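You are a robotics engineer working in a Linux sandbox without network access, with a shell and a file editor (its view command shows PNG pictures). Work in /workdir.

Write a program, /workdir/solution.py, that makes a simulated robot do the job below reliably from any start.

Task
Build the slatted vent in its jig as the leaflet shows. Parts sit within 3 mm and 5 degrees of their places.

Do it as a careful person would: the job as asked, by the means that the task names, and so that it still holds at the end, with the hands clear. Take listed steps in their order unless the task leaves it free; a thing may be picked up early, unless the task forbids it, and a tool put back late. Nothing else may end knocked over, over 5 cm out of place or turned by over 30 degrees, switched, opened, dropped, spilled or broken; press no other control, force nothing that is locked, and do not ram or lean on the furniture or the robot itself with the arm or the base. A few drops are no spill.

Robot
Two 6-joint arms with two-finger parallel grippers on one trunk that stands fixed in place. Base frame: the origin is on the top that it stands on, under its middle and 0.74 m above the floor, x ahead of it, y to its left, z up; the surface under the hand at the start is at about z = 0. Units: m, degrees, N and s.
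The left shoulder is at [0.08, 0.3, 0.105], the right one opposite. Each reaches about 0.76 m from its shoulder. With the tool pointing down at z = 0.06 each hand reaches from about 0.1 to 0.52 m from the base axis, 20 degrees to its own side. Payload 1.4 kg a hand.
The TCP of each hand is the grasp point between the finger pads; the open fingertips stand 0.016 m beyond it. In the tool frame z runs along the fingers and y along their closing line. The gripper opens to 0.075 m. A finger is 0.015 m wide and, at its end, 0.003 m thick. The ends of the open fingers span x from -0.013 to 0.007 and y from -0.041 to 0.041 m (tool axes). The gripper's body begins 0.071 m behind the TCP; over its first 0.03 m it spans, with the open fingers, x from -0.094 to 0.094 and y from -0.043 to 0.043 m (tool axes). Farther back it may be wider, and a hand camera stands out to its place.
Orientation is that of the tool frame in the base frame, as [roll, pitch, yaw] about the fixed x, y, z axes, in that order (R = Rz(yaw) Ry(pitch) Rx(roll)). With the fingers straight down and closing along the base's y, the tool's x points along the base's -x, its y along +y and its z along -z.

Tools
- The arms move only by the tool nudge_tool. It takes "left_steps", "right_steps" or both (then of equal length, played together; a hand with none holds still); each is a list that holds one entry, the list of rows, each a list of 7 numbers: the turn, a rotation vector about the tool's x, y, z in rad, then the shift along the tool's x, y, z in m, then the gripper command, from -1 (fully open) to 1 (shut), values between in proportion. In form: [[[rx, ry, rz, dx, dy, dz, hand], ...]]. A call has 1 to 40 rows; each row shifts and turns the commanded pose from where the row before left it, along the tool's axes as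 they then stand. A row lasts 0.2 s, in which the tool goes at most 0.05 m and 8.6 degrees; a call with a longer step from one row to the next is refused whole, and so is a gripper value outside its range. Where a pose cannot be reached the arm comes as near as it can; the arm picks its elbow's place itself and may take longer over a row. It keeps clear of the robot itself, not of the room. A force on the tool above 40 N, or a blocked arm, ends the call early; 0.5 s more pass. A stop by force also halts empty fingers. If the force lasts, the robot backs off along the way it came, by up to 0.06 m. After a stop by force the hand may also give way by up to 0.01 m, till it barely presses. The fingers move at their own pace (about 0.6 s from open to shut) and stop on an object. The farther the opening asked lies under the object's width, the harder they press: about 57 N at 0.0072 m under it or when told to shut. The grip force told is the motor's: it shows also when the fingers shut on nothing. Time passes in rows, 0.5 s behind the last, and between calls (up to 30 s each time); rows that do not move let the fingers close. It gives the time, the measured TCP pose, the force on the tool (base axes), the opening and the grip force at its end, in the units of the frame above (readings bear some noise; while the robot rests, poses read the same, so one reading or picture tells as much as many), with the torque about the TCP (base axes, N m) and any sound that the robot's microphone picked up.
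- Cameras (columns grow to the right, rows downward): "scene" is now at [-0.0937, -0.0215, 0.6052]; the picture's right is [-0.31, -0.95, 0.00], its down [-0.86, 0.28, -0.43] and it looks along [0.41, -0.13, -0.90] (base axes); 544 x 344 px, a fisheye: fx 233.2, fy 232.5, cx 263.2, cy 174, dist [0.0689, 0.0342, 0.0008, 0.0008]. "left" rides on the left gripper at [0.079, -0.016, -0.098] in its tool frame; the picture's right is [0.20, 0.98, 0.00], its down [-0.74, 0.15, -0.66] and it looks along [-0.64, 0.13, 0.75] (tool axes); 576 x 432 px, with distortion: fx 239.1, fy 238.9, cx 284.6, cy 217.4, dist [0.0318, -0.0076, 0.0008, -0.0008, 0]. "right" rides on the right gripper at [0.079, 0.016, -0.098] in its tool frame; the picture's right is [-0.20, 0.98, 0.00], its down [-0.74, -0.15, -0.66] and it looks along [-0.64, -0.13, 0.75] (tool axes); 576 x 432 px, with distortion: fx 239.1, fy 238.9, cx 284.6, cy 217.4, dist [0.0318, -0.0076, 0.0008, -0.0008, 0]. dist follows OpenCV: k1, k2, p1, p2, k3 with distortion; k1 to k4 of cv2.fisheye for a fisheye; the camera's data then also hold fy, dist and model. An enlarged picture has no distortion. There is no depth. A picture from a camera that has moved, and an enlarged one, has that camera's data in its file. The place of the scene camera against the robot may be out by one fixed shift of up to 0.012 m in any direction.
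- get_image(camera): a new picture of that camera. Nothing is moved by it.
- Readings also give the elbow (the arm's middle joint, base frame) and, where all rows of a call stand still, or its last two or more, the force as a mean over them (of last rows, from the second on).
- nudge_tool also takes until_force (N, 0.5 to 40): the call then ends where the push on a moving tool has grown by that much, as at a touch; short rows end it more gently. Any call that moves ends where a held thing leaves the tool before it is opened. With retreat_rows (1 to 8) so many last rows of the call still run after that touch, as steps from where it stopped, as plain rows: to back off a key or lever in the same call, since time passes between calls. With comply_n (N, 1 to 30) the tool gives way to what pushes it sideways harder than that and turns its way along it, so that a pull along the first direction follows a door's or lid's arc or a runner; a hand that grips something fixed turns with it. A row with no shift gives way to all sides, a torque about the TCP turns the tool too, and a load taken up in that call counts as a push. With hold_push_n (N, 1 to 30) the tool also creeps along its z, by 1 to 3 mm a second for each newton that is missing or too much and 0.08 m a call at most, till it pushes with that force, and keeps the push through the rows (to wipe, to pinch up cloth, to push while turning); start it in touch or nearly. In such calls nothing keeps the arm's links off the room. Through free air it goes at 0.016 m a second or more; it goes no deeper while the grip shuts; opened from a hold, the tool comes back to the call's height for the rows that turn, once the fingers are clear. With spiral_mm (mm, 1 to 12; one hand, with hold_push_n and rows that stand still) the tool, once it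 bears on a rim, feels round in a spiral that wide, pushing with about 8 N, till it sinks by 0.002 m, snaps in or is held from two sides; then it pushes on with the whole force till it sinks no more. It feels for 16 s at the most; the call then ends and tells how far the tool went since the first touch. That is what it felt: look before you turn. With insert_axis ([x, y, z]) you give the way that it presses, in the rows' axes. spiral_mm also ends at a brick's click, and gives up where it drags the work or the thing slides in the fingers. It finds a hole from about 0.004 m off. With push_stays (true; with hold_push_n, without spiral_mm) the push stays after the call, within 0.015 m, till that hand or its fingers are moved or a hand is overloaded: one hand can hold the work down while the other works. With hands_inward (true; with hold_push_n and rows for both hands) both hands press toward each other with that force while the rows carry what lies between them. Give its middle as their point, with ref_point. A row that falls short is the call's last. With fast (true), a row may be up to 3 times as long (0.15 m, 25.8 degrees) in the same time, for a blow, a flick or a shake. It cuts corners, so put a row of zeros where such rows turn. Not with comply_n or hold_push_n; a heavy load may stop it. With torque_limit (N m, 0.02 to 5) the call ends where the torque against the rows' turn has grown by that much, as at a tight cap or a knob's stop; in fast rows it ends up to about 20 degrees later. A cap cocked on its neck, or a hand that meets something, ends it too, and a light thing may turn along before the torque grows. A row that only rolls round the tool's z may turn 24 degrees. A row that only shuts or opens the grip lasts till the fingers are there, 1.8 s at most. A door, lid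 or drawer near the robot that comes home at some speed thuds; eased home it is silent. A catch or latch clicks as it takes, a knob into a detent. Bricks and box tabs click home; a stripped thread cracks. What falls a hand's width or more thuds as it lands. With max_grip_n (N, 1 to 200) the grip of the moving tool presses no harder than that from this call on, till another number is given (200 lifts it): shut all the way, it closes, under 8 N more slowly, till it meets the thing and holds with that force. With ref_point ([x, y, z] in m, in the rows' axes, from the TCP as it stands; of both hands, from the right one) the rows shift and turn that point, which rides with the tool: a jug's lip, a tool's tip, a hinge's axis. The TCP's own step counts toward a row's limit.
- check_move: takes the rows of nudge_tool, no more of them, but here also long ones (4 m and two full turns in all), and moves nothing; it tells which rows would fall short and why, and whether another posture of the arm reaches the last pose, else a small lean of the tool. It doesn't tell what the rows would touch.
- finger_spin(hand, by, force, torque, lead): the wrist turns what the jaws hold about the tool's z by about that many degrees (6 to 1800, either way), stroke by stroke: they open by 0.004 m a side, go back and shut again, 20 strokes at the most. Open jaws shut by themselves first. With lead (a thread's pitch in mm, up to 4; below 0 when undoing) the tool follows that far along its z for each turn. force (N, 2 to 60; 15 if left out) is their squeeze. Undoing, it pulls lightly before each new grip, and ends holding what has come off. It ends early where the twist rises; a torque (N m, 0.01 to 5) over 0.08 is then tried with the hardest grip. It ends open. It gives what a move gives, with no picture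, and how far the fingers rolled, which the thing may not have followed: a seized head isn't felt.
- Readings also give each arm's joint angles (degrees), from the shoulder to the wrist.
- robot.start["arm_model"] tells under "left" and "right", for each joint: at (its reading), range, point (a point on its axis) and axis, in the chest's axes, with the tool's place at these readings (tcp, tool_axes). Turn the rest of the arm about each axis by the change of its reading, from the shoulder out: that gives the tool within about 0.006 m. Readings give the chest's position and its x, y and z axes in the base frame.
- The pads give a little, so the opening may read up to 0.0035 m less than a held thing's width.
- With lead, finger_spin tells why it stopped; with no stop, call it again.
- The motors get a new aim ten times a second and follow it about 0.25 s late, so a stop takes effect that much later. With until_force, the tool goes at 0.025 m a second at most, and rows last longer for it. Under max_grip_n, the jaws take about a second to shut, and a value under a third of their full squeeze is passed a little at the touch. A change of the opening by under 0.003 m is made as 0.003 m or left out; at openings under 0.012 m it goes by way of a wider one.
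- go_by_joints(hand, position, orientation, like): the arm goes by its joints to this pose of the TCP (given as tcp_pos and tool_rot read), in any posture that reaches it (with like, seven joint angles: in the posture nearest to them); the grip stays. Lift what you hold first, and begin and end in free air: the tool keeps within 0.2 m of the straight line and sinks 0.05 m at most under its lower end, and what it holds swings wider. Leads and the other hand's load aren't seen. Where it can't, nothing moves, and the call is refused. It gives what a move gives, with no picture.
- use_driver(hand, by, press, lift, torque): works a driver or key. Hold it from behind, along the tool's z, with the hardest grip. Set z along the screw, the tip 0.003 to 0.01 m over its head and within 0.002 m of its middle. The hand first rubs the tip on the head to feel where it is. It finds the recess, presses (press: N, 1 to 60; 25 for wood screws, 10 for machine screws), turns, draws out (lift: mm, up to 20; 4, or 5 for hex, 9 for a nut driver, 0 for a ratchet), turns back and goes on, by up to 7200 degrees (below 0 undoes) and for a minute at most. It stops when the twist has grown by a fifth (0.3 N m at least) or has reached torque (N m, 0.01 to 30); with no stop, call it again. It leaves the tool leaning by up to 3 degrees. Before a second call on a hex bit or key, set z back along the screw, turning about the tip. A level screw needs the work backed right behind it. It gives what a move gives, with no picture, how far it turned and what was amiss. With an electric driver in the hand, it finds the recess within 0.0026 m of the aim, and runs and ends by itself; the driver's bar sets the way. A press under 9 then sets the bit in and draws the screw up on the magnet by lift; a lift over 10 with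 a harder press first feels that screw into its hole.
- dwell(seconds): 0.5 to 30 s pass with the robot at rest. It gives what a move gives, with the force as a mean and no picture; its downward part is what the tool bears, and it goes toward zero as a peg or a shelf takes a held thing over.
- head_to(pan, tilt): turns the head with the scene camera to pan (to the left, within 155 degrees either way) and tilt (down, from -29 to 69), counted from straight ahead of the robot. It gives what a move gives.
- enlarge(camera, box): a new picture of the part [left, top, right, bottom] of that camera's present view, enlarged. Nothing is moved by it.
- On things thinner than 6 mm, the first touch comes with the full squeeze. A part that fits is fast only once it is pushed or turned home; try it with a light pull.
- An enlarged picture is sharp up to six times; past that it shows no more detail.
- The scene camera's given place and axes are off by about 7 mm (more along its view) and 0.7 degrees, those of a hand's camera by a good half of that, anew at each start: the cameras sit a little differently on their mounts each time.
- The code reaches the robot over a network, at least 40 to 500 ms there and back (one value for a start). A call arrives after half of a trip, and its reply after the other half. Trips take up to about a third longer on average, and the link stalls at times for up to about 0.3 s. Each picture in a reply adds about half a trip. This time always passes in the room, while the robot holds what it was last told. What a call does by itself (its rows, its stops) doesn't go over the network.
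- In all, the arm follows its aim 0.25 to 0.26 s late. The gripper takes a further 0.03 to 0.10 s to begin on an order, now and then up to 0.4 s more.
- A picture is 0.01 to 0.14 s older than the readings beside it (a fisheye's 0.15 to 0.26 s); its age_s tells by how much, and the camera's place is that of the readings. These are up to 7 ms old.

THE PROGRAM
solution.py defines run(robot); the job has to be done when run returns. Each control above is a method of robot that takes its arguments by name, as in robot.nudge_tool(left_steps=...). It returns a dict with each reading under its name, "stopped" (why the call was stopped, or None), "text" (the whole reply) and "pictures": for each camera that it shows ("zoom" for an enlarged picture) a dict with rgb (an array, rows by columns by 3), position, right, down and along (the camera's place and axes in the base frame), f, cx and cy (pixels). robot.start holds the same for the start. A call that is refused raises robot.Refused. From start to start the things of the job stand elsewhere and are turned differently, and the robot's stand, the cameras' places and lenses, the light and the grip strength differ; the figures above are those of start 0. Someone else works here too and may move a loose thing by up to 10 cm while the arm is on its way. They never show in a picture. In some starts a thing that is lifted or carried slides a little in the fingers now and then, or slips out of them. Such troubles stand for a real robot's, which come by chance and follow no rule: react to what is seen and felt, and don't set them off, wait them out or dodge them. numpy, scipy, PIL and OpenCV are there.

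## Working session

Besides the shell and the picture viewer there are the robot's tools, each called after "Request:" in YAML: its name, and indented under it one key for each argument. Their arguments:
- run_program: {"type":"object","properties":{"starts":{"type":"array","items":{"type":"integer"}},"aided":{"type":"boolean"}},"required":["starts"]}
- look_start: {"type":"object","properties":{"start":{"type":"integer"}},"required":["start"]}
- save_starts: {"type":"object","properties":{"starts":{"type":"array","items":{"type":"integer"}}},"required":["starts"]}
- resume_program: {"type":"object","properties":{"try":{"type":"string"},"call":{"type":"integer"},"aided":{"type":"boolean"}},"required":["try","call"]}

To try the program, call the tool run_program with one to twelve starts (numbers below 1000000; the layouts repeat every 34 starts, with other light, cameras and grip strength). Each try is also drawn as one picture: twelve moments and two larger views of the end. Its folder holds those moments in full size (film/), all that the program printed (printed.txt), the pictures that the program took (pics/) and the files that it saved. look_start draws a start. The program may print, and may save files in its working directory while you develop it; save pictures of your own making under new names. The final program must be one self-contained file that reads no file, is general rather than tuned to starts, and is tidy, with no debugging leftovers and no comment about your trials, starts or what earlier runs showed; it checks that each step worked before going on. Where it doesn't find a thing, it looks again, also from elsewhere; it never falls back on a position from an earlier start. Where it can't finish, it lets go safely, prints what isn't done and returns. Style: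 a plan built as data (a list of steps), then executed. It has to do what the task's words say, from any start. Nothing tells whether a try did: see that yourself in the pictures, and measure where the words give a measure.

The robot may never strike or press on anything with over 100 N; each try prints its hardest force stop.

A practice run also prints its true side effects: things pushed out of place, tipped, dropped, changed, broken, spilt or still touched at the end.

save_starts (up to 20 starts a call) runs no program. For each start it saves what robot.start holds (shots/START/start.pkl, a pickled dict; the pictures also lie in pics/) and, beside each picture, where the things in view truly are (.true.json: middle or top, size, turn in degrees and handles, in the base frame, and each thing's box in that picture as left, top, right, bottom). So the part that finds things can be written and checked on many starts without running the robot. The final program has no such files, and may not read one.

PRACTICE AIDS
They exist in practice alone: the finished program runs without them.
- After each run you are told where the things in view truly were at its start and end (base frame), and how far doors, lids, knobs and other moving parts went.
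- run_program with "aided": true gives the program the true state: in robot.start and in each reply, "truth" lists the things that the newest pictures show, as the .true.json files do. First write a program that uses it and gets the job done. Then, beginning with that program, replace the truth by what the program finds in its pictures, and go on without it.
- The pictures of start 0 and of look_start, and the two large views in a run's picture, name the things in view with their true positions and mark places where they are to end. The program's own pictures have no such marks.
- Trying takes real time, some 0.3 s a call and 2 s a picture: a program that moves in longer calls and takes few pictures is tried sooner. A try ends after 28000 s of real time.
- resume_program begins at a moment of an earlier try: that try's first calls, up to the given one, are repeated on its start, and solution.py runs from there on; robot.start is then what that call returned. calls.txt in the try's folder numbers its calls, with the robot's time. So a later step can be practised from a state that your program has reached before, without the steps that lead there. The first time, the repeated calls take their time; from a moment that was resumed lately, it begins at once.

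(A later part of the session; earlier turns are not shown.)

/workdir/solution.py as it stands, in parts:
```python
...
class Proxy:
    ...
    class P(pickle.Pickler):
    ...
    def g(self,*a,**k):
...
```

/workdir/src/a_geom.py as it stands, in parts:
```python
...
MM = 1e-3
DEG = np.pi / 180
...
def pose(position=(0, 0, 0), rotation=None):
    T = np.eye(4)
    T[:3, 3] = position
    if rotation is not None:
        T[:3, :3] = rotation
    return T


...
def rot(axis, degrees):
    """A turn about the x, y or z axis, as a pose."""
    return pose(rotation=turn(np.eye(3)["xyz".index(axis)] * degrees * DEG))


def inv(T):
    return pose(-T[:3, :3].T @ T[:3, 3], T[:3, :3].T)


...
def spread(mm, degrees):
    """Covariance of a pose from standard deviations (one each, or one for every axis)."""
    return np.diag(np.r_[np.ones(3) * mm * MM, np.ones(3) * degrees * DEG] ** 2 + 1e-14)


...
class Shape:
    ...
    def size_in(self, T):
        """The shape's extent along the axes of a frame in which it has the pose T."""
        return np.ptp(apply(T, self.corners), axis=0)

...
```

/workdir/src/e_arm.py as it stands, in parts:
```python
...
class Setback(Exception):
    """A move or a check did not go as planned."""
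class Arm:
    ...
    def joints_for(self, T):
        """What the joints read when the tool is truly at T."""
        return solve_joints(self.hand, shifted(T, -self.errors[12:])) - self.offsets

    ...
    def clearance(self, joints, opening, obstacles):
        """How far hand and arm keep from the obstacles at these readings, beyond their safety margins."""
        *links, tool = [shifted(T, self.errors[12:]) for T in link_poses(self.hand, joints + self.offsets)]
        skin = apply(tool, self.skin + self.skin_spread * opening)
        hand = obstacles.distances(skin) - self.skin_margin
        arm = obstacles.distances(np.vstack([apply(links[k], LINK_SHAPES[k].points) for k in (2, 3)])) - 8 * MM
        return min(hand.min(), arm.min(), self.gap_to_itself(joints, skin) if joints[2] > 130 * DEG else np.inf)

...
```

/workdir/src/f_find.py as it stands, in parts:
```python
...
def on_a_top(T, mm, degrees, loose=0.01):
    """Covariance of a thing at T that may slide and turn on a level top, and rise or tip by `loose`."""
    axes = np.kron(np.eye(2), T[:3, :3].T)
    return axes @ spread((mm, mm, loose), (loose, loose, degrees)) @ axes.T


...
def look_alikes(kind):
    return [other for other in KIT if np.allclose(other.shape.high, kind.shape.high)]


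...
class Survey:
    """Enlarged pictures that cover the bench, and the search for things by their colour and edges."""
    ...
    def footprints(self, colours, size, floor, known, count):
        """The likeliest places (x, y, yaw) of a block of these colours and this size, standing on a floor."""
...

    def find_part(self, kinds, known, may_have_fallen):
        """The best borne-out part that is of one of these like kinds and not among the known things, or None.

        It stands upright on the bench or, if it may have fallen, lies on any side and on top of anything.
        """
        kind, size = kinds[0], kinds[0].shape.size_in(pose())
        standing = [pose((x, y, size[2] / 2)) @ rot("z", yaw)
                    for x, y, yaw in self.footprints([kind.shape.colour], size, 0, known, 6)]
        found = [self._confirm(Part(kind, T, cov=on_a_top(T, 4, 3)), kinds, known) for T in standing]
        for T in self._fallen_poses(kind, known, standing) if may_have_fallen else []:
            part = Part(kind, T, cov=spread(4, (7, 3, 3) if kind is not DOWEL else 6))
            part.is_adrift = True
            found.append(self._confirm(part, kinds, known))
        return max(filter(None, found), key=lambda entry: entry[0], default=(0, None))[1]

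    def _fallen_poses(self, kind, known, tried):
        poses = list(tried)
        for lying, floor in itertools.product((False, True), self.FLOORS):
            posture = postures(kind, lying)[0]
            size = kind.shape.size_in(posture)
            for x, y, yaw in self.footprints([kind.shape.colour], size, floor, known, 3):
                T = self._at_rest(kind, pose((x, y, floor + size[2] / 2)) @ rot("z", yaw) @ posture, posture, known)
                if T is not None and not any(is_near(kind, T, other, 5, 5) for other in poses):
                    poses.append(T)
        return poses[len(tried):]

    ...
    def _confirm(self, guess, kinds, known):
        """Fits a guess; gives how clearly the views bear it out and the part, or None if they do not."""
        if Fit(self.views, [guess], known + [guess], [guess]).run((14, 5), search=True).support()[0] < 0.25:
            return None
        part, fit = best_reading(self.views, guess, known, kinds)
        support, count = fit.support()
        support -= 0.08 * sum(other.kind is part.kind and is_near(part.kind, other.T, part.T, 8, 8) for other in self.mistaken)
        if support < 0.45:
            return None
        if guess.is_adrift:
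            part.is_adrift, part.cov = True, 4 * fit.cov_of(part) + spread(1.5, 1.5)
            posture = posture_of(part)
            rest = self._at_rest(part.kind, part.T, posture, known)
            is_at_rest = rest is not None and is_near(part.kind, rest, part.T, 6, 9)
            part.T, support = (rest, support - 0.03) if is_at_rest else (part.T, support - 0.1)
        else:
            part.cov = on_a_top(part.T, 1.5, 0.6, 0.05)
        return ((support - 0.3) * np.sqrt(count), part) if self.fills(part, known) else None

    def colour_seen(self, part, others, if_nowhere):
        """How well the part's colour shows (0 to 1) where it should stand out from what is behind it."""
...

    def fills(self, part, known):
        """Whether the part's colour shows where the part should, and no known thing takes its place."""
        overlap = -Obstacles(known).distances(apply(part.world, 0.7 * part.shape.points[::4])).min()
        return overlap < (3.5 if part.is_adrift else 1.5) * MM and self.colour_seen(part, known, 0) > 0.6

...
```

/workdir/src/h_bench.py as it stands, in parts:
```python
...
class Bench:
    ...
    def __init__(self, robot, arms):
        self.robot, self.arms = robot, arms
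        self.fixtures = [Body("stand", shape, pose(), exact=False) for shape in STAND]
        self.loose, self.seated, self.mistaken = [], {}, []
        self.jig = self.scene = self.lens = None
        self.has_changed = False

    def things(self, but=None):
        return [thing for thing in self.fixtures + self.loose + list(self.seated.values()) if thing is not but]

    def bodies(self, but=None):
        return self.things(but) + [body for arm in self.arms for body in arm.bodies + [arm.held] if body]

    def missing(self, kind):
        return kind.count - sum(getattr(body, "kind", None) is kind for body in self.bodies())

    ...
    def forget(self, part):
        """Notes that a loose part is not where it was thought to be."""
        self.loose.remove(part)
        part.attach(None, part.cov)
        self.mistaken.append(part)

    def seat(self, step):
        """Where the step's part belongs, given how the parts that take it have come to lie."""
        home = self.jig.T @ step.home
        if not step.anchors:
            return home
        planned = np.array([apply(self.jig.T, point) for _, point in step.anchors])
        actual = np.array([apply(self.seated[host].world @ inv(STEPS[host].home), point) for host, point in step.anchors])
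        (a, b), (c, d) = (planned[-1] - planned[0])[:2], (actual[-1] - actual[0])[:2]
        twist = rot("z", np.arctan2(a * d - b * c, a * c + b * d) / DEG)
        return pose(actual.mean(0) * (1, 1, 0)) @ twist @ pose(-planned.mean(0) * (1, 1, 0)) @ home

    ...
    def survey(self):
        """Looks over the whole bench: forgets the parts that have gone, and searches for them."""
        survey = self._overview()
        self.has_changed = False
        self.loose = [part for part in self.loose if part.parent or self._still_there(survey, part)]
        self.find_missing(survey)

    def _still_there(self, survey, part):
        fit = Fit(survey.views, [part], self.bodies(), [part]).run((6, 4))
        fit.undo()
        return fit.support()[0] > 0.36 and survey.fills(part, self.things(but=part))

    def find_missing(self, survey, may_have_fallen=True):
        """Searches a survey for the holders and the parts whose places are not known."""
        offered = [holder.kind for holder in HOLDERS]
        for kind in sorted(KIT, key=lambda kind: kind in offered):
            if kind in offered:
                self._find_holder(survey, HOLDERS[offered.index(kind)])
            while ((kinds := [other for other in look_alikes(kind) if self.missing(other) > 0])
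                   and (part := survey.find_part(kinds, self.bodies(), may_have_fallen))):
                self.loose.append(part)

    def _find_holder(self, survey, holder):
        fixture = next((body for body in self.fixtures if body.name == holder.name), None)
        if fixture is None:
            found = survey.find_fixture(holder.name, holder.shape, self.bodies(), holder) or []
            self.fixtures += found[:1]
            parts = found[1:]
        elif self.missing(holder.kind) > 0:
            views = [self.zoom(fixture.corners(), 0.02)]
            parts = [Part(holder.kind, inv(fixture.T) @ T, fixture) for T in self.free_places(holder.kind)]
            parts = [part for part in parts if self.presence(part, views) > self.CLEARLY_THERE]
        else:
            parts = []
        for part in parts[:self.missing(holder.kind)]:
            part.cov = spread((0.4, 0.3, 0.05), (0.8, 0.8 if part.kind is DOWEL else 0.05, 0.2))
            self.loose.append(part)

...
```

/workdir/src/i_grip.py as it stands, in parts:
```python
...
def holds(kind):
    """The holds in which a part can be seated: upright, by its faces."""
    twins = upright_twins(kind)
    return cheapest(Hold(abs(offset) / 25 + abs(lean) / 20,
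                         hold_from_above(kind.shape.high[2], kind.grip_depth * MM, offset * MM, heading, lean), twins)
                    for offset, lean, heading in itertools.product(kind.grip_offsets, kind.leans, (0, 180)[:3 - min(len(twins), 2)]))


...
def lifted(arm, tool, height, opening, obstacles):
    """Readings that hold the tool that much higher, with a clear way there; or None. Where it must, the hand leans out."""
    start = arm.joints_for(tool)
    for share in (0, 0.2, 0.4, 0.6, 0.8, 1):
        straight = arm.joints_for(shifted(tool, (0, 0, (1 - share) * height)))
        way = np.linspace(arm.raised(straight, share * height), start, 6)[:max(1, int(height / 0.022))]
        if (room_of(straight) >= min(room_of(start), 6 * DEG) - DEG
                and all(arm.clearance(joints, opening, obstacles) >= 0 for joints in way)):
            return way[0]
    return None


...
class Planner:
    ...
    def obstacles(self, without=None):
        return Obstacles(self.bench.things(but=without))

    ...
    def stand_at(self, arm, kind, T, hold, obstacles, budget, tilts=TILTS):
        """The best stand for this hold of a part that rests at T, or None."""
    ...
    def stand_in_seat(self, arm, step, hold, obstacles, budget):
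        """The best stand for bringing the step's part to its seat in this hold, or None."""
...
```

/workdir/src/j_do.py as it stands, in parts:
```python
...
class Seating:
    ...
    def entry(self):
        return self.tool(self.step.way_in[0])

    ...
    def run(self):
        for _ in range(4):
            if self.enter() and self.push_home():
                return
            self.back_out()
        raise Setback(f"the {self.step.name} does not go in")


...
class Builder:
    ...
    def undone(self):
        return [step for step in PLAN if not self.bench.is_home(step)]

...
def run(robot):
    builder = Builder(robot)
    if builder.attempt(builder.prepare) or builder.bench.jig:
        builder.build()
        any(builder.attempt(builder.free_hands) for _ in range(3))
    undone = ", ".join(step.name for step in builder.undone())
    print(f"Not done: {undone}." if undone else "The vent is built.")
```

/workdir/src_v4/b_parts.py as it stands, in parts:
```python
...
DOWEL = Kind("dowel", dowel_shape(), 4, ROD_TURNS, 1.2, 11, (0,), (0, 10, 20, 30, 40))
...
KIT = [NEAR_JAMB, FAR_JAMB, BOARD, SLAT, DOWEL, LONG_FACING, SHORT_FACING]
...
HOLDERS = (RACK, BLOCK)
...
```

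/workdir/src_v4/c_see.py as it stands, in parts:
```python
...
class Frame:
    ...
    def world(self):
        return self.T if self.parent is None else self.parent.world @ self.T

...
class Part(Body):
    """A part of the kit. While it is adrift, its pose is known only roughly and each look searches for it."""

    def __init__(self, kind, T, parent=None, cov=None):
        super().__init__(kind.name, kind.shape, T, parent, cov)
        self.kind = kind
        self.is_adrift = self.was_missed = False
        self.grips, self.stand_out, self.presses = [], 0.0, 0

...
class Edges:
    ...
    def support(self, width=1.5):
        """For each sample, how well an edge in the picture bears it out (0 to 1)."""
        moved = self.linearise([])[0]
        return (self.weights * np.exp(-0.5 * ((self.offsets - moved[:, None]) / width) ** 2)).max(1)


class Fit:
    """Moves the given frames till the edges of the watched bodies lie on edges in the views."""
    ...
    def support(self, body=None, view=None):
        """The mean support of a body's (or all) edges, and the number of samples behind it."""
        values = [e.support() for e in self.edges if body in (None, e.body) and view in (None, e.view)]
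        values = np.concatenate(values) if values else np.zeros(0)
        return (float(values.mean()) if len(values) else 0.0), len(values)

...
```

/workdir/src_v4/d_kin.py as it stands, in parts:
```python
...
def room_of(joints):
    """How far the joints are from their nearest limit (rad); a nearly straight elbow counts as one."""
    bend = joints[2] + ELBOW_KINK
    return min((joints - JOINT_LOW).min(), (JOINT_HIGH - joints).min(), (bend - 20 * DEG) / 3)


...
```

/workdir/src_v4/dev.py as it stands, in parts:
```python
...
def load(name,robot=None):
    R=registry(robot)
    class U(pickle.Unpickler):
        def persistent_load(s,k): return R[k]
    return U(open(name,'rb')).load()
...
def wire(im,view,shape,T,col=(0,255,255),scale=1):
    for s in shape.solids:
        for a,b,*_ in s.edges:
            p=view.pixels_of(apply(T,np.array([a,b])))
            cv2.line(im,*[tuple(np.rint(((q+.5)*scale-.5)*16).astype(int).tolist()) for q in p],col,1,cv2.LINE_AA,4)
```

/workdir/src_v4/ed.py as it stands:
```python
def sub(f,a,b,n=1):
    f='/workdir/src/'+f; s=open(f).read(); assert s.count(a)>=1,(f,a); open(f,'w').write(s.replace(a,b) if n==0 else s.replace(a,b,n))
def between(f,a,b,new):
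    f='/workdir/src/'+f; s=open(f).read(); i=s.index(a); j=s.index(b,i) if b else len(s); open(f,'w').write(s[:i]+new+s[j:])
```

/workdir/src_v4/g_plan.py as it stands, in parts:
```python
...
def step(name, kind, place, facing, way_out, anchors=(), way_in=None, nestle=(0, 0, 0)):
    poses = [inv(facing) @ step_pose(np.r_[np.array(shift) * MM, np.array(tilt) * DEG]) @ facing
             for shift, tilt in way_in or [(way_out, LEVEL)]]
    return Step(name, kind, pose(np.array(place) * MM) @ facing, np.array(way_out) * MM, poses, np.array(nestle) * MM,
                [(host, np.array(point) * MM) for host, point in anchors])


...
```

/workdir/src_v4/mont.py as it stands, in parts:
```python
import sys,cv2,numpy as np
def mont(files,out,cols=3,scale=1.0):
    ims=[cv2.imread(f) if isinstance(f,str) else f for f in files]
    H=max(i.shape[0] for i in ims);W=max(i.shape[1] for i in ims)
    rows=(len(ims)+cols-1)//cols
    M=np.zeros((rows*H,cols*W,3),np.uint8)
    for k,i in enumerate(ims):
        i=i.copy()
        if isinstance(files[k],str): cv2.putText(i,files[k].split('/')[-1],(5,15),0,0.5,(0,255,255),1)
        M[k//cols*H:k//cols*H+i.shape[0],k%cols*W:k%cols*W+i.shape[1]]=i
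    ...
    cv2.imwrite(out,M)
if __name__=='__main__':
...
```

View /workdir/runs/022_start35/film.png

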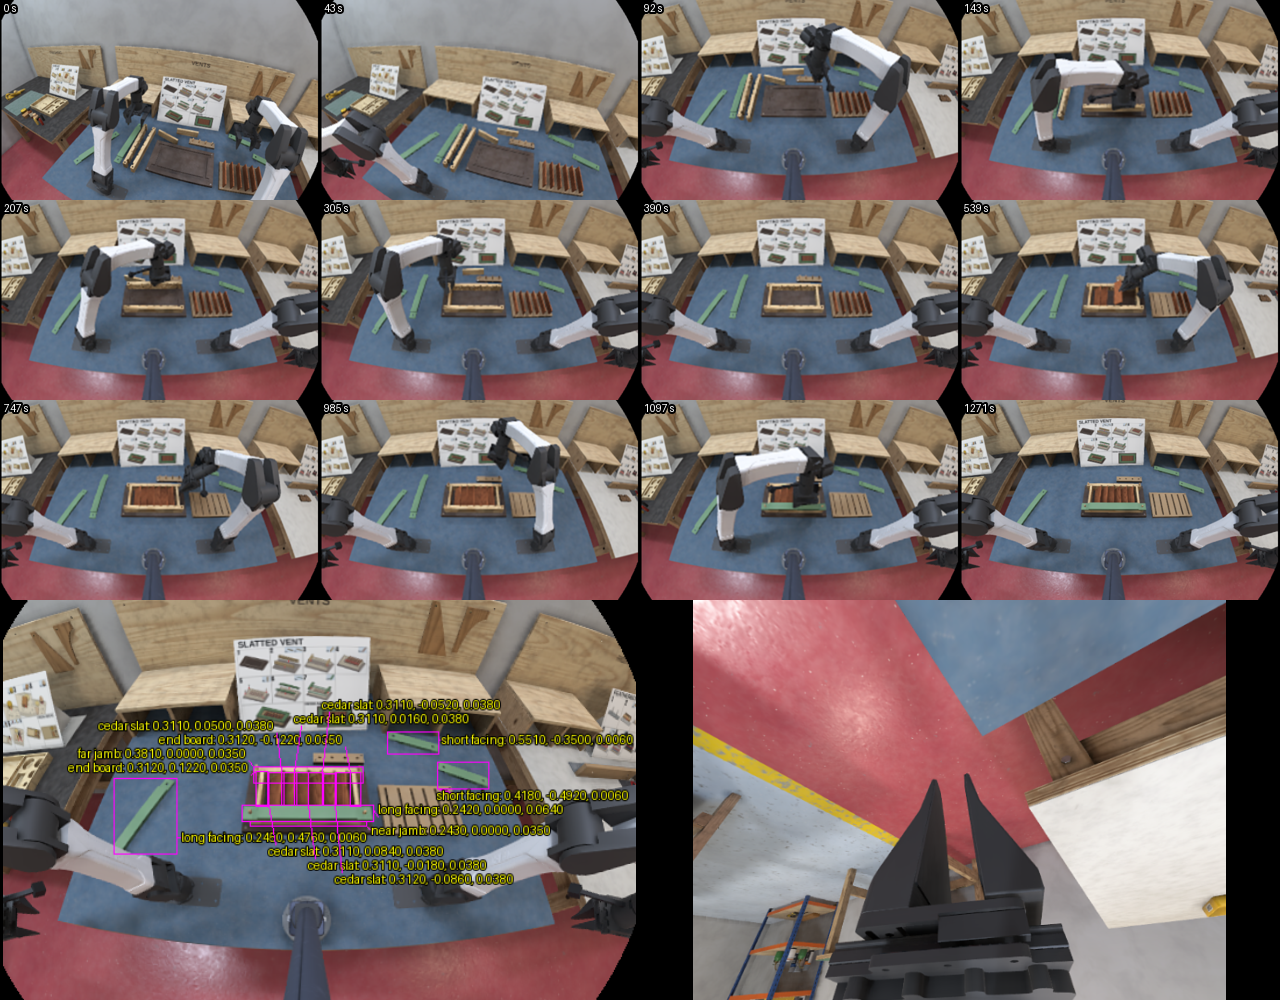

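```bash
cd /workdir && cat > /tmp/q1.py <<'E'
exec(open('/workdir/src/dev.py').read())
B=load(sys.argv[1]); b=B.bench; P=B.planner; step=B.undone()[0]; print(step.name)
for p in b.loose: print(p.name,(p.world[:3,3]*1e3).round(),p.world[2,:3].round(2),p.is_adrift)
for n,p in b.seated.items(): print(n,((inv(b.jig.T)@p.world)[:3,3]*1e3).round(1),round(p.stand_out*1e3,1))
for a in b.arms: print(a.hand,a.errors[:6]/DEG,a.errors[6:12]/DEG,a.errors[12:]*1e3)
part=[p for p in b.loose if p.kind is step.kind][0]; obs=P.obstacles(); oth=P.obstacles(without=part)
for h in holds(step.kind)[:14]:
  for a in b.arms:
    t=P.stand_at(a,step.kind,part.world,h,obs,9); g=P.stand_in_seat(a,step,h,oth,9)
    tool=b.seat(step)@h.tool
    print(a.hand,round(h.cost,1),'take',t and round(t.cost,1),'give',g and round(g.cost,1),[ (round(room_of(a.joints_for(b.seat(step)@tw@h.tool))/DEG,1), round(a.clearance(a.joints_for(b.seat(step)@tw@h.tool),.046,oth)*1e3,1)) for tw in h.twins])
E
python3 /tmp/q1.py runs/022_start35/state_609.pkl
```

```text
far long facing
short facing [ 423. -492.    6.] [ 0. -0.  1.] False
long facing [ 577. -284.    6.] [-0.  0. -1.] False
short facing [310. 454.   6.] [0. 0. 1.] False
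near jamb [-69.3  -0.6  34.9] 0.5
far jamb [69.  -0.3 34.8] 1.1
left end board [ -1.5 122.3  35.2] 0.3
right end board [   0.4 -122.6   34.8] 0.8
slat 1 [-1.1 84.7 37.7] 0.6
slat 2 [-1.2 51.  38.1] 1.2
slat 3 [-0.4 17.  37.8] 0.5
slat 4 [ -0.3 -17.3  37.8] 0.4
slat 5 [ -0.6 -51.6  37.9] 0.3
slat 6 [  0.2 -85.8  37.9] 0.2
near left dowel [-69.7 136.7  55.1] 0.0
far left dowel [ 69.6 136.7  55.6] -0.0
near right dowel [ -69.1 -137.4   55.1] 0.5
far right dowel [  69.2 -137.4   55.1] 0.1
near long facing [-69.5   0.4  63.8] -0.1
left [-0.38  0.2   0.38  0.3  -1.56  0.28] [-0.08  0.    0.59 -0.46 -0.33 -0.1 ] [6.77 0.32 1.84]
right [ 0.03 -0.11  0.39  2.9   0.83 -3.85] [ 0.01  0.04 -0.04  0.03  0.01  0.02] [17.23  4.42 -0.48]
left 0.0 take None give None [(np.float64(2.6), np.float64(2.6)), (np.float64(-10.6), np.float64(2.5))]
right 0.0 take None give None [(np.float64(-15.1), np.float64(2.6)), (np.float64(5.6), np.float64(2.5))]
left 0.5 take None give 1.2 [(np.float64(9.2), np.float64(2.9)), (np.float64(-14.4), np.float64(3.7))]
right 0.5 take None give 0.8 [(np.float64(-19.0), np.float64(2.9)), (np.float64(10.8), np.float64(3.7))]
left 0.5 take None give None [(np.float64(-18.6), np.float64(0.7)), (np.float64(-7.4), np.float64(3.0))]
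right 0.5 take None give None [(np.float64(-11.9), np.float64(3.8)), (np.float64(-13.4), np.float64(3.0))]
left 0.8 take None give None [(np.float64(-3.9), np.float64(6.3)), (np.float64(-8.3), np.float64(8.5))]
right 0.8 take None give None [(np.float64(-12.8), np.float64(6.3)), (np.float64(1.9), np.float64(8.5))]
left 0.8 take None give None [(np.float64(6.6), np.float64(9.5)), (np.float64(-12.7), np.float64(6.5))]
right 0.8 take None give 1.9 [(np.float64(-17.3), np.float64(9.5)), (np.float64(8.3), np.float64(6.5))]
left 1.0 take None give 1.0 [(np.float64(13.6), np.float64(3.1)), (np.float64(-18.8), np.float64(4.9))]
right 1.0 take None give 1.0 [(np.float64(-23.4), np.float64(3.1)), (np.float64(14.9), np.float64(4.9))]
left 1.0 take None give None [(np.float64(-23.9), np.float64(-6.0)), (np.float64(-5.0), np.float64(3.1))]
right 1.0 take None give None [(np.float64(-9.4), np.float64(4.9)), (np.float64(-21.6), np.float64(-1.4))]
left 1.3 take None give 2.5 [(np.float64(6.8), np.float64(7.6)), (np.float64(-12.3), np.float64(10.4))]
right 1.3 take None give 2.1 [(np.float64(-16.9), np.float64(7.6)), (np.float64(8.5), np.float64(10.4))]
left 1.3 take None give None [(np.float64(-18.1), np.float64(-1.1)), (np.float64(-4.9), np.float64(7.7))]
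right 1.3 take None give None [(np.float64(-9.4), np.float64(5.6)), (np.float64(-15.7), np.float64(0.9))]
left 1.3 take None give 1.5 [(np.float64(11.2), np.float64(9.4)), (np.float64(-16.3), np.float64(6.4))]
right 1.3 take None give 1.3 [(np.float64(-20.9), np.float64(9.4)), (np.float64(12.7), np.float64(6.4))]
left 1.3 take None give None [(np.float64(-9.1), np.float64(8.7)), (np.float64(-9.8), np.float64(7.8))]
right 1.3 take None give None [(np.float64(-14.3), np.float64(8.7)), (np.float64(-2.7), np.float64(7.8))]
left 1.5 take None give 1.5 [(np.float64(17.3), np.float64(3.2)), (np.float64(-34.5), np.float64(-0.6))]
right 1.5 take None give 1.5 [(np.float64(-32.4), np.float64(2.1)), (np.float64(18.5), np.float64(5.5))]
left 1.6 take None give None [(np.float64(-12.1), np.float64(-0.2)), (np.float64(-5.9), np.float64(2.1))]
right 1.6 take None give None [(np.float64(-10.4), np.float64(3.9)), (np.float64(-9.7), np.float64(1.9))]
left 1.6 take None give 3.1 [(np.float64(9.1), np.float64(2.2)), (np.float64(-14.7), np.float64(3.7))]
right 1.6 take None give 2.0 [(np.float64(-19.3), np.float64(2.2)), (np.float64(10.6), np.float64(3.7))]
```

```bash
cd /workdir && grep -n "SURVEY\|LOW" runs/022_start35/log.txt | head -12 | cut -c1-250; ls runs/022_start35/survey*; cat /tmp/t4.py /tmp/s1.py /tmp/s9.py
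```

```text
11:  23    46 SURVEY missing {} jig [316.95   1.18] []
85:  90   204  LOW [('long facing', 0.18, 40)]
105: 114   244  SURVEY missing {} jig [316.95   1.18] []
534: 530   950  LOW [('long facing', 0.2, 40)]
541: 539   964   SURVEY missing {} jig [316.95   1.18] []
626: 619  1116   SURVEY missing {} jig [316.95   1.18] []
632: 626  1134   SURVEY missing {} jig [316.95   1.18] []
638: 633  1146   SURVEY missing {} jig [316.95   1.18] []
644: 640  1157   SURVEY missing {} jig [316.95   1.18] []
650: 647  1168   SURVEY missing {} jig [316.95   1.18] []
656: 654  1179   SURVEY missing {} jig [316.95   1.18] []
662: 661  1189   SURVEY missing {} jig [316.95   1.18] []
runs/022_start35/survey_114.pkl
runs/022_start35/survey_23.pkl
runs/022_start35/survey_539.pkl
runs/022_start35/survey_619.pkl
runs/022_start35/survey_626.pkl
runs/022_start35/survey_633.pkl
runs/022_start35/survey_640.pkl
runs/022_start35/survey_647.pkl
runs/022_start35/survey_654.pkl
runs/022_start35/survey_661.pkl
runs/022_start35/survey_668.pkl
runs/022_start35/survey_675.pkl
runs/022_start35/survey_682.pkl
runs/022_start35/survey_689.pkl
runs/022_start35/survey_696.pkl
runs/022_start35/survey_703.pkl
runs/022_start35/survey_710.pkl
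exec(open('/workdir/src/dev.py').read())
run=sys.argv[1]; d=f'/workdir/runs/{run}'
B,views=load(sorted(glob.glob(d+'/survey_*.pkl'),key=lambda f:int(f.split('_')[-1][:-4]))[0])
B.loose=[]; B.fixtures=[f for f in B.fixtures if f.name not in(RACK.name,BLOCK.name)]
S=Survey(views,[],B.jig); c=S._confirm
def conf(g,kinds,known):
    T=g.T.copy(); r=c(g,kinds,known); f=Fit(views,[g],known+[g],[]).run((4,))
    if sys.argv[2] in g.name: print(g.name,(T[:3,3]*1e3).round(),round(np.degrees(np.arctan2(T[1,0],T[0,0]))),'->',(g.T[:3,3]*1e3).round(),'%.2f/%d'%f.support(),r and '%.2f'%r[0])
    return r
S._confirm=conf; B.find_missing(S,False); print({k.name:B.missing(k) for k in KIT})
col=[k for k in KIT if sys.argv[2] in k.name][0].shape.colour
m=S._masks([col],B.fixtures)
cv2.imwrite('pics/m.png',np.vstack([np.hstack([np.uint8(v.rgb.clip(0,255))[:,:,::-1] for v in views[::-1]]),np.dstack([np.hstack([np.uint8(x.clip(0,1)*255) for x in m[::-1]])]*3)])[::2,::2])
exec(open('/workdir/src/dev.py').read())
out=[]
for a in sys.argv[1:]:
    run,call=a.split(':'); B,views=load(f'/workdir/runs/{run}/survey_{call}.pkl')
    v=views[2] if len(views)>1 else views[0]
    im=np.clip(v.rgb,0,255).astype(np.uint8)[:,:,::-1].copy()
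    for p in B.loose:
        if p.parent is None: wire(im,v,p.shape,p.world,(0,255,255) if p.is_adrift else (255,255,0))
    cv2.imwrite(f'/tmp/s_{len(out)}.png',im); out.append(f'/tmp/s_{len(out)}.png'); print(im.shape)
os.system('python3 /workdir/src/mont.py 2 1 '+' '.join(out))
# first surveys again, against the earlier result
exec(open('/workdir/src/dev.py').read())
for run in sys.argv[1:]:
    d=f'/workdir/runs/{run}'
    B,views=load(sorted(glob.glob(d+'/survey_*.pkl'),key=lambda f:int(f.split('_')[-1][:-4]))[0])
    for k in KIT: k.shape.holes=k.shape.holes
    old=B.loose; oldf=list(B.fixtures); B.loose=[]; B.fixtures=[f for f in B.fixtures if f.name not in(RACK.name,BLOCK.name)]
    B.zoom=None; t=time.time(); S=Survey(views,[],None); j=S.find_fixture('jig',JIG,[]); S.jig=B.jig; B.find_missing(S,False)
    bad=[(p.name,(p.world[:3,3]*1e3).round().tolist()) for p in B.loose if not any(q.kind is p.kind and is_near(p.kind,p.world,q.world,2,2) for q in old)]
    print(run,'%.0fs'%(time.time()-t),'jig %.1f'%(apart(j[0].T,B.jig.T)[0]*1e3),len(B.loose),bad,flush=True)
```

```bash
cd /workdir && python3 /tmp/t4.py 022_start35 facing; cat > /tmp/sv.py <<'E'
# sv.py run call: all survey views with the known parts
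exec(open('/workdir/src/dev.py').read())
B,views=load(f'/workdir/runs/{sys.argv[1]}/survey_{sys.argv[2]}.pkl'); ims=[]
for v in views[::-1]:
    im=np.clip(v.rgb,0,255).astype(np.uint8)[:,:,::-1].copy()
    for p in B.loose:
        if p.parent is None: wire(im,v,p.shape,p.world,(0,255,255) if p.is_adrift else (255,255,0))
    ims.append(cv2.resize(im,(int(im.shape[1]*700/im.shape[0]),700)))
cv2.imwrite('pics/m2.png',np.hstack(ims))
for p in B.loose:
    if p.parent is None: print(p.name,(p.world[:3,3]*1e3).round(),p.world[2,:3].round(2))
E
python3 /tmp/sv.py 022_start35 23
```

```text
long facing [359. 319.   6.] 178 -> [360. 317.   6.] 0.76/360 8.76
long facing [251. 477.   6.] 158 -> [250. 478.   6.] 0.68/116 4.10
long facing [ 576. -295.    6.] 72 -> [ 576. -286.    6.] 0.46/229 5.03
long facing [254. 483.   6.] 150 -> [250. 478.   6.] 0.68/116 4.15
long facing [ 552. -372.    6.] 72 -> [ 550. -368.    6.] 0.34/295 None
long facing [359. 315.   6.] 170 -> [360. 317.   6.] 0.76/360 8.74
long facing [251. 477.   6.] 158 -> [250. 478.   6.] 0.68/116 4.10
long facing [ 576. -295.    6.] 72 -> [ 576. -286.    6.] 0.46/229 5.03
long facing [254. 483.   6.] 150 -> [250. 478.   6.] 0.68/116 4.15
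long facing [ 552. -372.    6.] 72 -> [ 550. -368.    6.] 0.34/295 None
long facing [ 540. -412.    6.] 72 -> [ 535. -414.    6.] 0.35/276 None
long facing [249. 472.   6.] 165 -> [250. 478.   6.] 0.69/116 4.22
short facing [ 424. -493.    6.] 69 -> [ 423. -492.    6.] 0.81/236 7.87
short facing [311. 453.   6.] 155 -> [309. 451.   6.] 0.46/138 1.89
short facing [283. 465.   6.] 158 -> [278. 466.   6.] 0.41/122 None
short facing [240. 482.   6.] 158 -> [242. 481.   6.] 0.40/87 None
short facing [262. 474.   6.] 148 -> [262. 473.   6.] 0.42/101 None
short facing [310. 452.   6.] 169 -> [309. 451.   6.] 0.46/138 1.97
short facing [311. 453.   6.] 155 -> [309. 451.   6.] 0.46/138 1.89
short facing [283. 465.   6.] 158 -> [278. 466.   6.] 0.41/122 None
short facing [240. 482.   6.] 158 -> [242. 481.   6.] 0.40/87 None
short facing [262. 474.   6.] 148 -> [262. 473.   6.] 0.42/100 None
short facing [310. 452.   6.] 169 -> [309. 451.   6.] 0.46/138 1.97
short facing [254. 475.   6.] 169 -> [255. 475.   6.] 0.44/95 None
{'near jamb': 0, 'far jamb': 0, 'end board': 0, 'slat': 0, 'dowel': 0, 'long facing': 0, 'short facing': 0}
near jamb [334. 214.  23.] [0. 0. 1.]
far jamb [343. 266.  23.] [0. 0. 1.]
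end board [519.   6.  23.] [-0. -0.  1.]
end board [450. 113.  23.] [ 0. -0.  1.]
long facing [360. 317.   6.] [-0.  0.  1.]
long facing [ 577. -285.    6.] [-0.  0. -1.]
short facing [ 423. -492.    6.] [0. 0. 1.]
short facing [309. 451.   6.] [ 0. -0.  1.]
```

View /workdir/pics/m2.png

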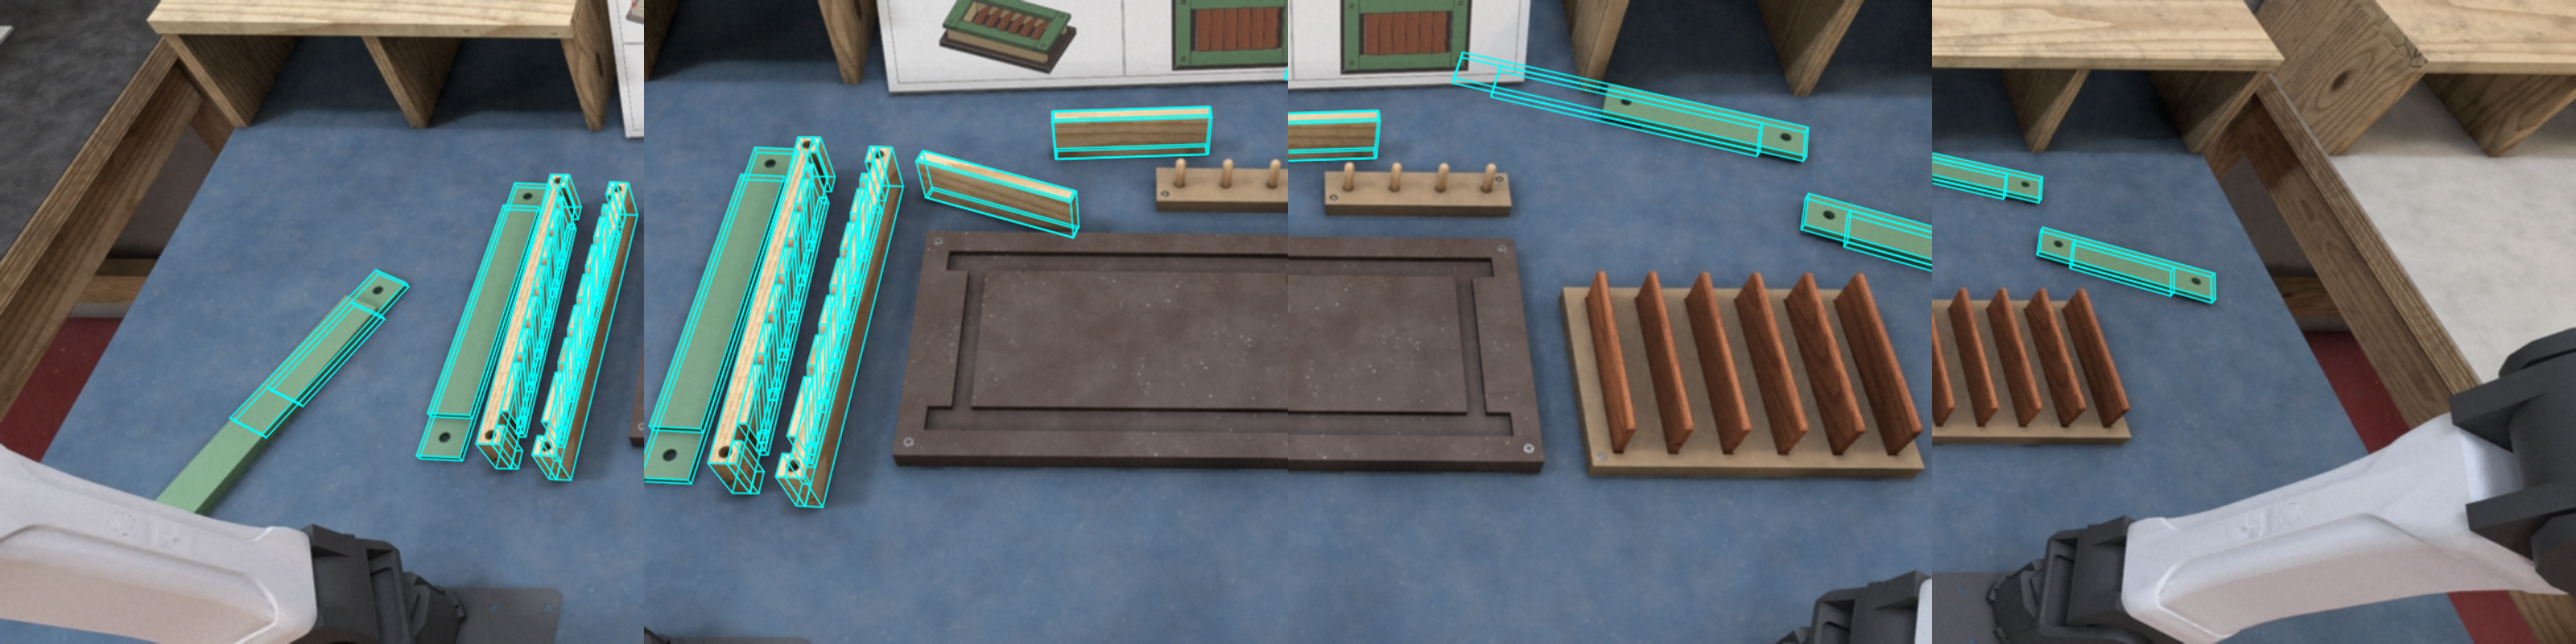

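```bash
cd /workdir && cat > /tmp/c1.py <<'E'
exec(open('/workdir/src/dev.py').read())
import collections
D=collections.defaultdict(list)
for d in sorted(glob.glob('/workdir/runs/02[012]_*')):
    B,views=load(sorted(glob.glob(d+'/survey_*.pkl'),key=lambda f:int(f.split('_')[-1][:-4]))[0])
    S=Survey(views,[],B.jig)
    for p in B.loose:
        if p.parent is None:
            f=Fit(views,[p],B.bodies(),[]).run((4,))
            D[p.name].append((round(float(S.colour_seen(p,B.bodies(but=p),0)),2),round(f.support()[0],2),d[-7:]))
for k,v in D.items(): print(k,sorted(v)[:5],np.median([x[0] for x in v]),'| by support',sorted(v,key=lambda x:x[1])[:4])
E
python3 /tmp/c1.py
```

```text
near jamb [(0.81, 0.54, '_start2'), (0.97, 0.74, '_start5'), (0.98, 0.63, 'start40'), (0.98, 0.76, '_start1'), (0.99, 0.64, 'start34')] 1.0 | by support [(0.81, 0.54, '_start2'), (1.0, 0.63, '_start0'), (1.0, 0.63, '_start6'), (0.98, 0.63, 'start40')]
far jamb [(0.98, 0.76, 'start38'), (0.98, 0.77, '_start4'), (0.98, 0.77, '_start4'), (0.99, 0.55, '_start5'), (1.0, 0.53, '_start1')] 1.0 | by support [(1.0, 0.53, '_start1'), (1.0, 0.53, 'start37'), (1.0, 0.54, '_start8'), (1.0, 0.55, '_start3')]
end board [(0.99, 0.58, 'start15'), (0.99, 0.59, '_start6'), (0.99, 0.64, 'start40'), (1.0, 0.56, 'start12'), (1.0, 0.59, 'start18')] 1.0 | by support [(1.0, 0.56, 'start12'), (0.99, 0.58, 'start15'), (0.99, 0.59, '_start6'), (1.0, 0.59, 'start18')]
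long facing [(0.74, 0.69, 'start35'), (1.0, 0.65, '_start1'), (1.0, 0.66, '_start8'), (1.0, 0.66, 'start37'), (1.0, 0.68, 'start10')] 1.0 | by support [(1.0, 0.65, '_start1'), (1.0, 0.66, '_start8'), (1.0, 0.66, 'start37'), (1.0, 0.68, 'start12')]
short facing [(0.99, 0.79, 'start10'), (0.99, 0.84, '_start9'), (0.99, 0.86, 'start43'), (1.0, 0.47, 'start35'), (1.0, 0.75, 'start36')] 1.0 | by support [(1.0, 0.47, 'start35'), (1.0, 0.75, 'start36'), (1.0, 0.76, '_start6'), (1.0, 0.76, 'start45')]
```

```bash
cd /workdir && python3 - <<'E'
exec(open('/workdir/src/ed.py').read())
between('f_find.py','    def find_part(self, kinds, known, may_have_fallen):','    def _fallen_poses(','''    def find_part(self, kinds, known, may_have_fallen):
        """The best borne-out part that is of one of these kinds and not among the known things, or None.

        It stands upright on the bench or, if it may have fallen, lies on any side and on top of anything.
        """
        found = []
        for kind in kinds:
            alike = [other for other in look_alikes(kind) if other in kinds]
            if kind is alike[0]:
                found += [self._confirm(guess, alike, known) for guess in self._guesses(kind, known, may_have_fallen)]
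        return max(filter(None, found), key=lambda entry: entry[0], default=(0, None))[1]

    def _guesses(self, kind, known, may_have_fallen):
        size = kind.shape.size_in(pose())
        standing = [pose((x, y, size[2] / 2)) @ rot("z", yaw)
                    for x, y, yaw in self.footprints([kind.shape.colour], size, 0, known, 6)]
        fallen = [Part(kind, T, cov=spread(4, 6 if kind is DOWEL else (7, 3, 3)), is_adrift=True)
                  for T in (self._fallen_poses(kind, known, standing) if may_have_fallen else [])]
        return [Part(kind, T, cov=on_a_top(T, 4, 3)) for T in standing] + fallen

''')
sub('f_find.py','''        return ((support - 0.3) * np.sqrt(count), part) if self.fills(part, known) else None''','''        filling = self.filling(part, known)
        return ((support - 0.3) * np.sqrt(count) * filling ** 2, part) if filling > 0.6 else None''')
sub('f_find.py','''    def fills(self, part, known):
        """Whether the part's colour shows where the part should, and no known thing takes its place."""''','''    def filling(self, part, known):
        """How well the part's colour shows where the part should be; nil if a known thing takes its place."""''')
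sub('f_find.py','''        return overlap < (3.5 if part.is_adrift else 1.5) * MM and self.colour_seen(part, known, 0) > 0.6''','''        return self.colour_seen(part, known, 0) if overlap < (3.5 if part.is_adrift else 1.5) * MM else 0''')
sub('h_bench.py','survey.fills(part, self.things(but=part))','survey.filling(part, self.things(but=part)) > 0.6')
sub('c_see.py','''    def __init__(self, kind, T, parent=None, cov=None):
        super().__init__(kind.name, kind.shape, T, parent, cov)
        self.kind = kind
        self.is_adrift = self.was_missed = False''','''    def __init__(self, kind, T, parent=None, cov=None, is_adrift=False):
        super().__init__(kind.name, kind.shape, T, parent, cov)
        self.kind, self.is_adrift, self.was_missed = kind, is_adrift, False''')
between('h_bench.py','        offered = [holder.kind for holder in HOLDERS]\n        for kind in sorted','    def _find_holder(','''        def find(kinds):
            while part := survey.find_part([kind for kind in kinds if self.missing(kind) > 0], self.bodies(), may_have_fallen):
                self.loose.append(part)

        for colour in ("pine", "green"):
            find([kind for kind in KIT if kind.shape.colour == colour and kind is not DOWEL])
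        for holder in HOLDERS:
            self._find_holder(survey, holder)
            find([holder.kind])

''')
sub('h_bench.py','''    def seat(self, step):
        """Where''','''    def doubt(self, parts):
        """Forgets these parts, and all others on the bench that could have been taken for them."""
        for part in parts:
            self.forget(part)
        self.loose = [part for part in self.loose
                      if part.parent or all(part.shape.colour != other.shape.colour for other in parts)]

    def seat(self, step):
        """Where''')
sub('i_grip.py','''                return way
        raise Setback(f"no hand can bring''','''                return way
        self.bench.doubt(parts)
        raise Setback(f"no hand can bring''')
E
grep -n "class Kind\|__eq__" src/*.py | head; python3 /tmp/s9.py 022_start35 022_start34 022_start36 020_start6 021_start2
```

```text
022_start35 17s jig 0.0 18 [('short facing', [556.0, -349.0, 6.0]), ('long facing', [250.0, 478.0, 6.0])]
022_start34 17s jig 0.0 18 []
022_start36 14s jig 0.0 18 []
020_start6 16s jig 0.0 17 []
021_start2 14s jig 0.0 18 [('near jamb', [275.0, 101.0, 23.0])]
```

```bash
cd /workdir && cat /tmp/g.sh; source /tmp/g.sh; W=190 g 022_start39 32 112
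```

```text
g() { awk -v a=$2 -v b=$3 '$1>=a && $1<=b' runs/$1/log.txt | grep -v " settle\|DRIFT${4:+\\|$4}" | sed 's/look \(.\) inn \[[^]]*\] sup [0-9./]* /\1 /; s/others \[[^]]*\]//; s/^ *\([0-9]*\) *[0-9]* */\1 /; s/  */ /g; s/\[ /[/g; s/n [0-9] miss \[[^]]*\]//; s/miss \[[^]]*\]//' | cut -c1-${W:-200}; }
32 look r inn [0.8 0.3 0.2| 0.12 0.15 0.02] sup 0.65/811
32 ==== STEP near jamb real 122s
32 PICK near jamb at [406. 197. 23.] up [0. 0. 1.] left cost 0.0 z [0. 0. -1.] tip [0. 0. -1.] tilt 0 open 38 short 0
33 go r 
34 go l 
35 l part 0.85/160 [-2.0 3.2 -74.4|-0.42 0.06 -0.09] est-true [-0. 1.4 -0. ] y-1.0 t0
36 go l 
37 l part 0.79/149 [-10.1 1.6 -35.0| 1.28 5.72 -0.07] est-true [0. 1. -0.] y-1.0 t0
38 lower 35.4 mm, short -1.1 F[-5. 2. 1.]
39 l part 0.76/121 [0.3 -0.9 1.6|-0.20 -0.27 -0.10] est-true [0.1 0.9 0. ] y-1.0 t0
40 opening 0.0 -> 17.6 F[-2. -1. 2.]
41 l held 0.72/83 [0.1 -0.0 2.1|-0.30 -0.07 -0.09] est-true [-0.1 0.6 0.5] y-1.0 t0
42 follow  F[-2. 1. -3.]
43 l held 0.74/83 [0.0 -0.0 2.1|-0.34 -0.04 -0.08] est-true [0.3 0.2 0.6] y-1.0 t0
43 INSERT [243. -2. 35.] left cost 0.0 z [0. 0. -1.] tip [0. 0. -1.] tilt 0 open 28 short 0
44 go l 
45 l held 0.60/83 [0.1 -0.1 2.2|-0.42 -0.09 -0.07] seat [-3.2 -4.9 41.0|-0.89 -3.43 0.09] est-true [-0.4 -0.9 1. ] y-90.0 t4
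45 ENTER
46 go l 
49 l held 0.59/247 [-0.1 -0.0 2.4|-0.11 0.11 -0.04] seat [-0.9 -3.6 17.0|-2.22 -4.73 -0.02] est-true [-0.1 -0.6 1. ] y-90.0 t5
52 l held 0.60/249 [-0.1 -0.1 2.5|-0.06 0.10 -0.07] seat [1.9 -5.2 16.6|-3.00 -4.66 0.14] est-true [-0.3 -0.3 0.6] y-90.0 t5
55 l held 0.59/248 [-0.1 -0.0 2.4|-0.08 0.14 -0.07] seat [0.8 -3.2 16.6|-2.55 -4.29 -0.03] est-true [-0.4 -0.2 0.6] y-90.0 t5
56 lower 13.0 mm, short 3.9 F[-0. 2. 2.]
57 follow  F[-0. -2. 2.]
59 l held 0.58/252 [-0.1 -0.0 2.4| 0.05 0.69 -0.25] seat [0.7 0.9 6.3| 0.36 -1.57 -0.54] est-true [-0.5 -0.1 0.3] y-91.0 t1
60 wiggle 0.7 F[-0. -2. 2.]
61 lower 2.0 mm, short 1.9 F[-0. -2. 3.]
63 l held 0.58/252 [-0.1 -0.0 2.4| 0.06 0.73 -0.26] seat [0.8 1.3 6.2| 0.36 -1.48 -0.44] est-true [-0.4 -0.7 0.2] y-91.0 t1
64 wiggle 1.3 F[-2. 2. 0.]
65 lower 2.0 mm, short 2.2 F[0. -0. 3.]
67 l held 0.57/226 [-0.0 -0.0 2.4|-0.03 0.75 -0.30] seat [-0.1 4.9 4.5| 1.06 -1.17 -0.10] est-true [-0.3 -0.1 0.5] y-90.0 t1
67 BACK_OUT
68 follow  F[1. 0. -1.]
68 ENTER
69 go l 
72 l held 0.59/250 [-0.1 0.0 2.5| 0.06 0.81 -0.26] seat [1.5 -3.2 15.5|-2.60 -4.77 0.13] est-true [0.3 -0.2 0.5] y-90.0 t5
75 l held 0.60/250 [-0.1 0.0 2.4| 0.03 0.81 -0.25] seat [-1.0 -3.4 15.6|-2.46 -4.66 0.20] est-true [-0.2 -0.4 0.6] y-90.0 t5
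78 l held 0.59/249 [-0.1 0.0 2.5| 0.06 0.78 -0.26] seat [0.0 -3.9 15.9|-2.60 -4.95 -0.17] est-true [-0.2 0.1 0.9] y-90.0 t5
81 l held 0.59/248 [-0.1 0.0 2.4| 0.05 0.80 -0.26] seat [0.1 -3.3 16.0|-2.50 -4.79 0.06] est-true [-0.1 -0.3 1. ] y-90.0 t5
82 lower 12.5 mm, short 3.6 F[-2. 2. 1.]
83 follow  F[-1. 2. 1.]
85 l held 0.58/255 [-0.1 0.0 2.4| 0.03 1.11 -0.32] seat [0.6 1.2 6.4| 0.07 -1.46 -0.29] est-true [0.4 0.2 0.4] y-90.0 t1
86 wiggle 0.7 F[-0. -1. 0.]
87 lower 2.0 mm, short 2.1 F[-0. -2. 4.]
89 l held 0.58/256 [-0.1 0.0 2.5| 0.08 1.19 -0.31] seat [0.6 1.1 6.3| 0.18 -1.45 -0.27] est-true [0.4 0.1 0.3] y-90.0 t1
90 wiggle 1.3 F[0. 2. 1.]
91 lower 2.0 mm, short 0.7 F[-1. 0. -0.]
93 l held 0.57/214 [0.0 0.0 2.1|-0.27 1.09 -0.35] seat [-0.4 -0.0 3.5|-0.20 -0.38 0.07] est-true [-0.6 -0. 0.5] y-90.0 t0
93 BACK_OUT
94 follow  F[-1. 2. -1.]
94 ENTER
95 go l 
98 l held 0.59/249 [-0.1 0.0 2.5| 0.08 1.21 -0.31] seat [-0.7 -2.6 18.4|-2.40 -5.11 -0.01] est-true [0.1 -0.6 0.4] y-90.0 t5
101 l held 0.60/255 [-0.1 0.0 2.5| 0.09 1.23 -0.31] seat [1.7 -2.9 18.1|-2.90 -4.69 0.11] est-true [-0.5 0.1 1.1] y-90.0 t5
104 l held 0.60/256 [-0.1 0.0 2.5| 0.08 1.19 -0.33] seat [0.4 -4.9 18.2|-3.10 -4.93 0.02] est-true [0.2 0.1 0.2] y-90.0 t6
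107 l held 0.60/252 [-0.1 0.0 2.5| 0.07 1.21 -0.32] seat [0.1 -5.1 18.2|-3.05 -5.03 0.08] est-true [-0.1 -0.1 0.2] y-90.0 t6
110 l held 0.60/255 [-0.1 0.0 2.5| 0.09 1.24 -0.31] seat [1.2 -3.0 18.2|-2.86 -4.70 0.18] est-true [0. -0. 0.2] y-90.0 t5
```

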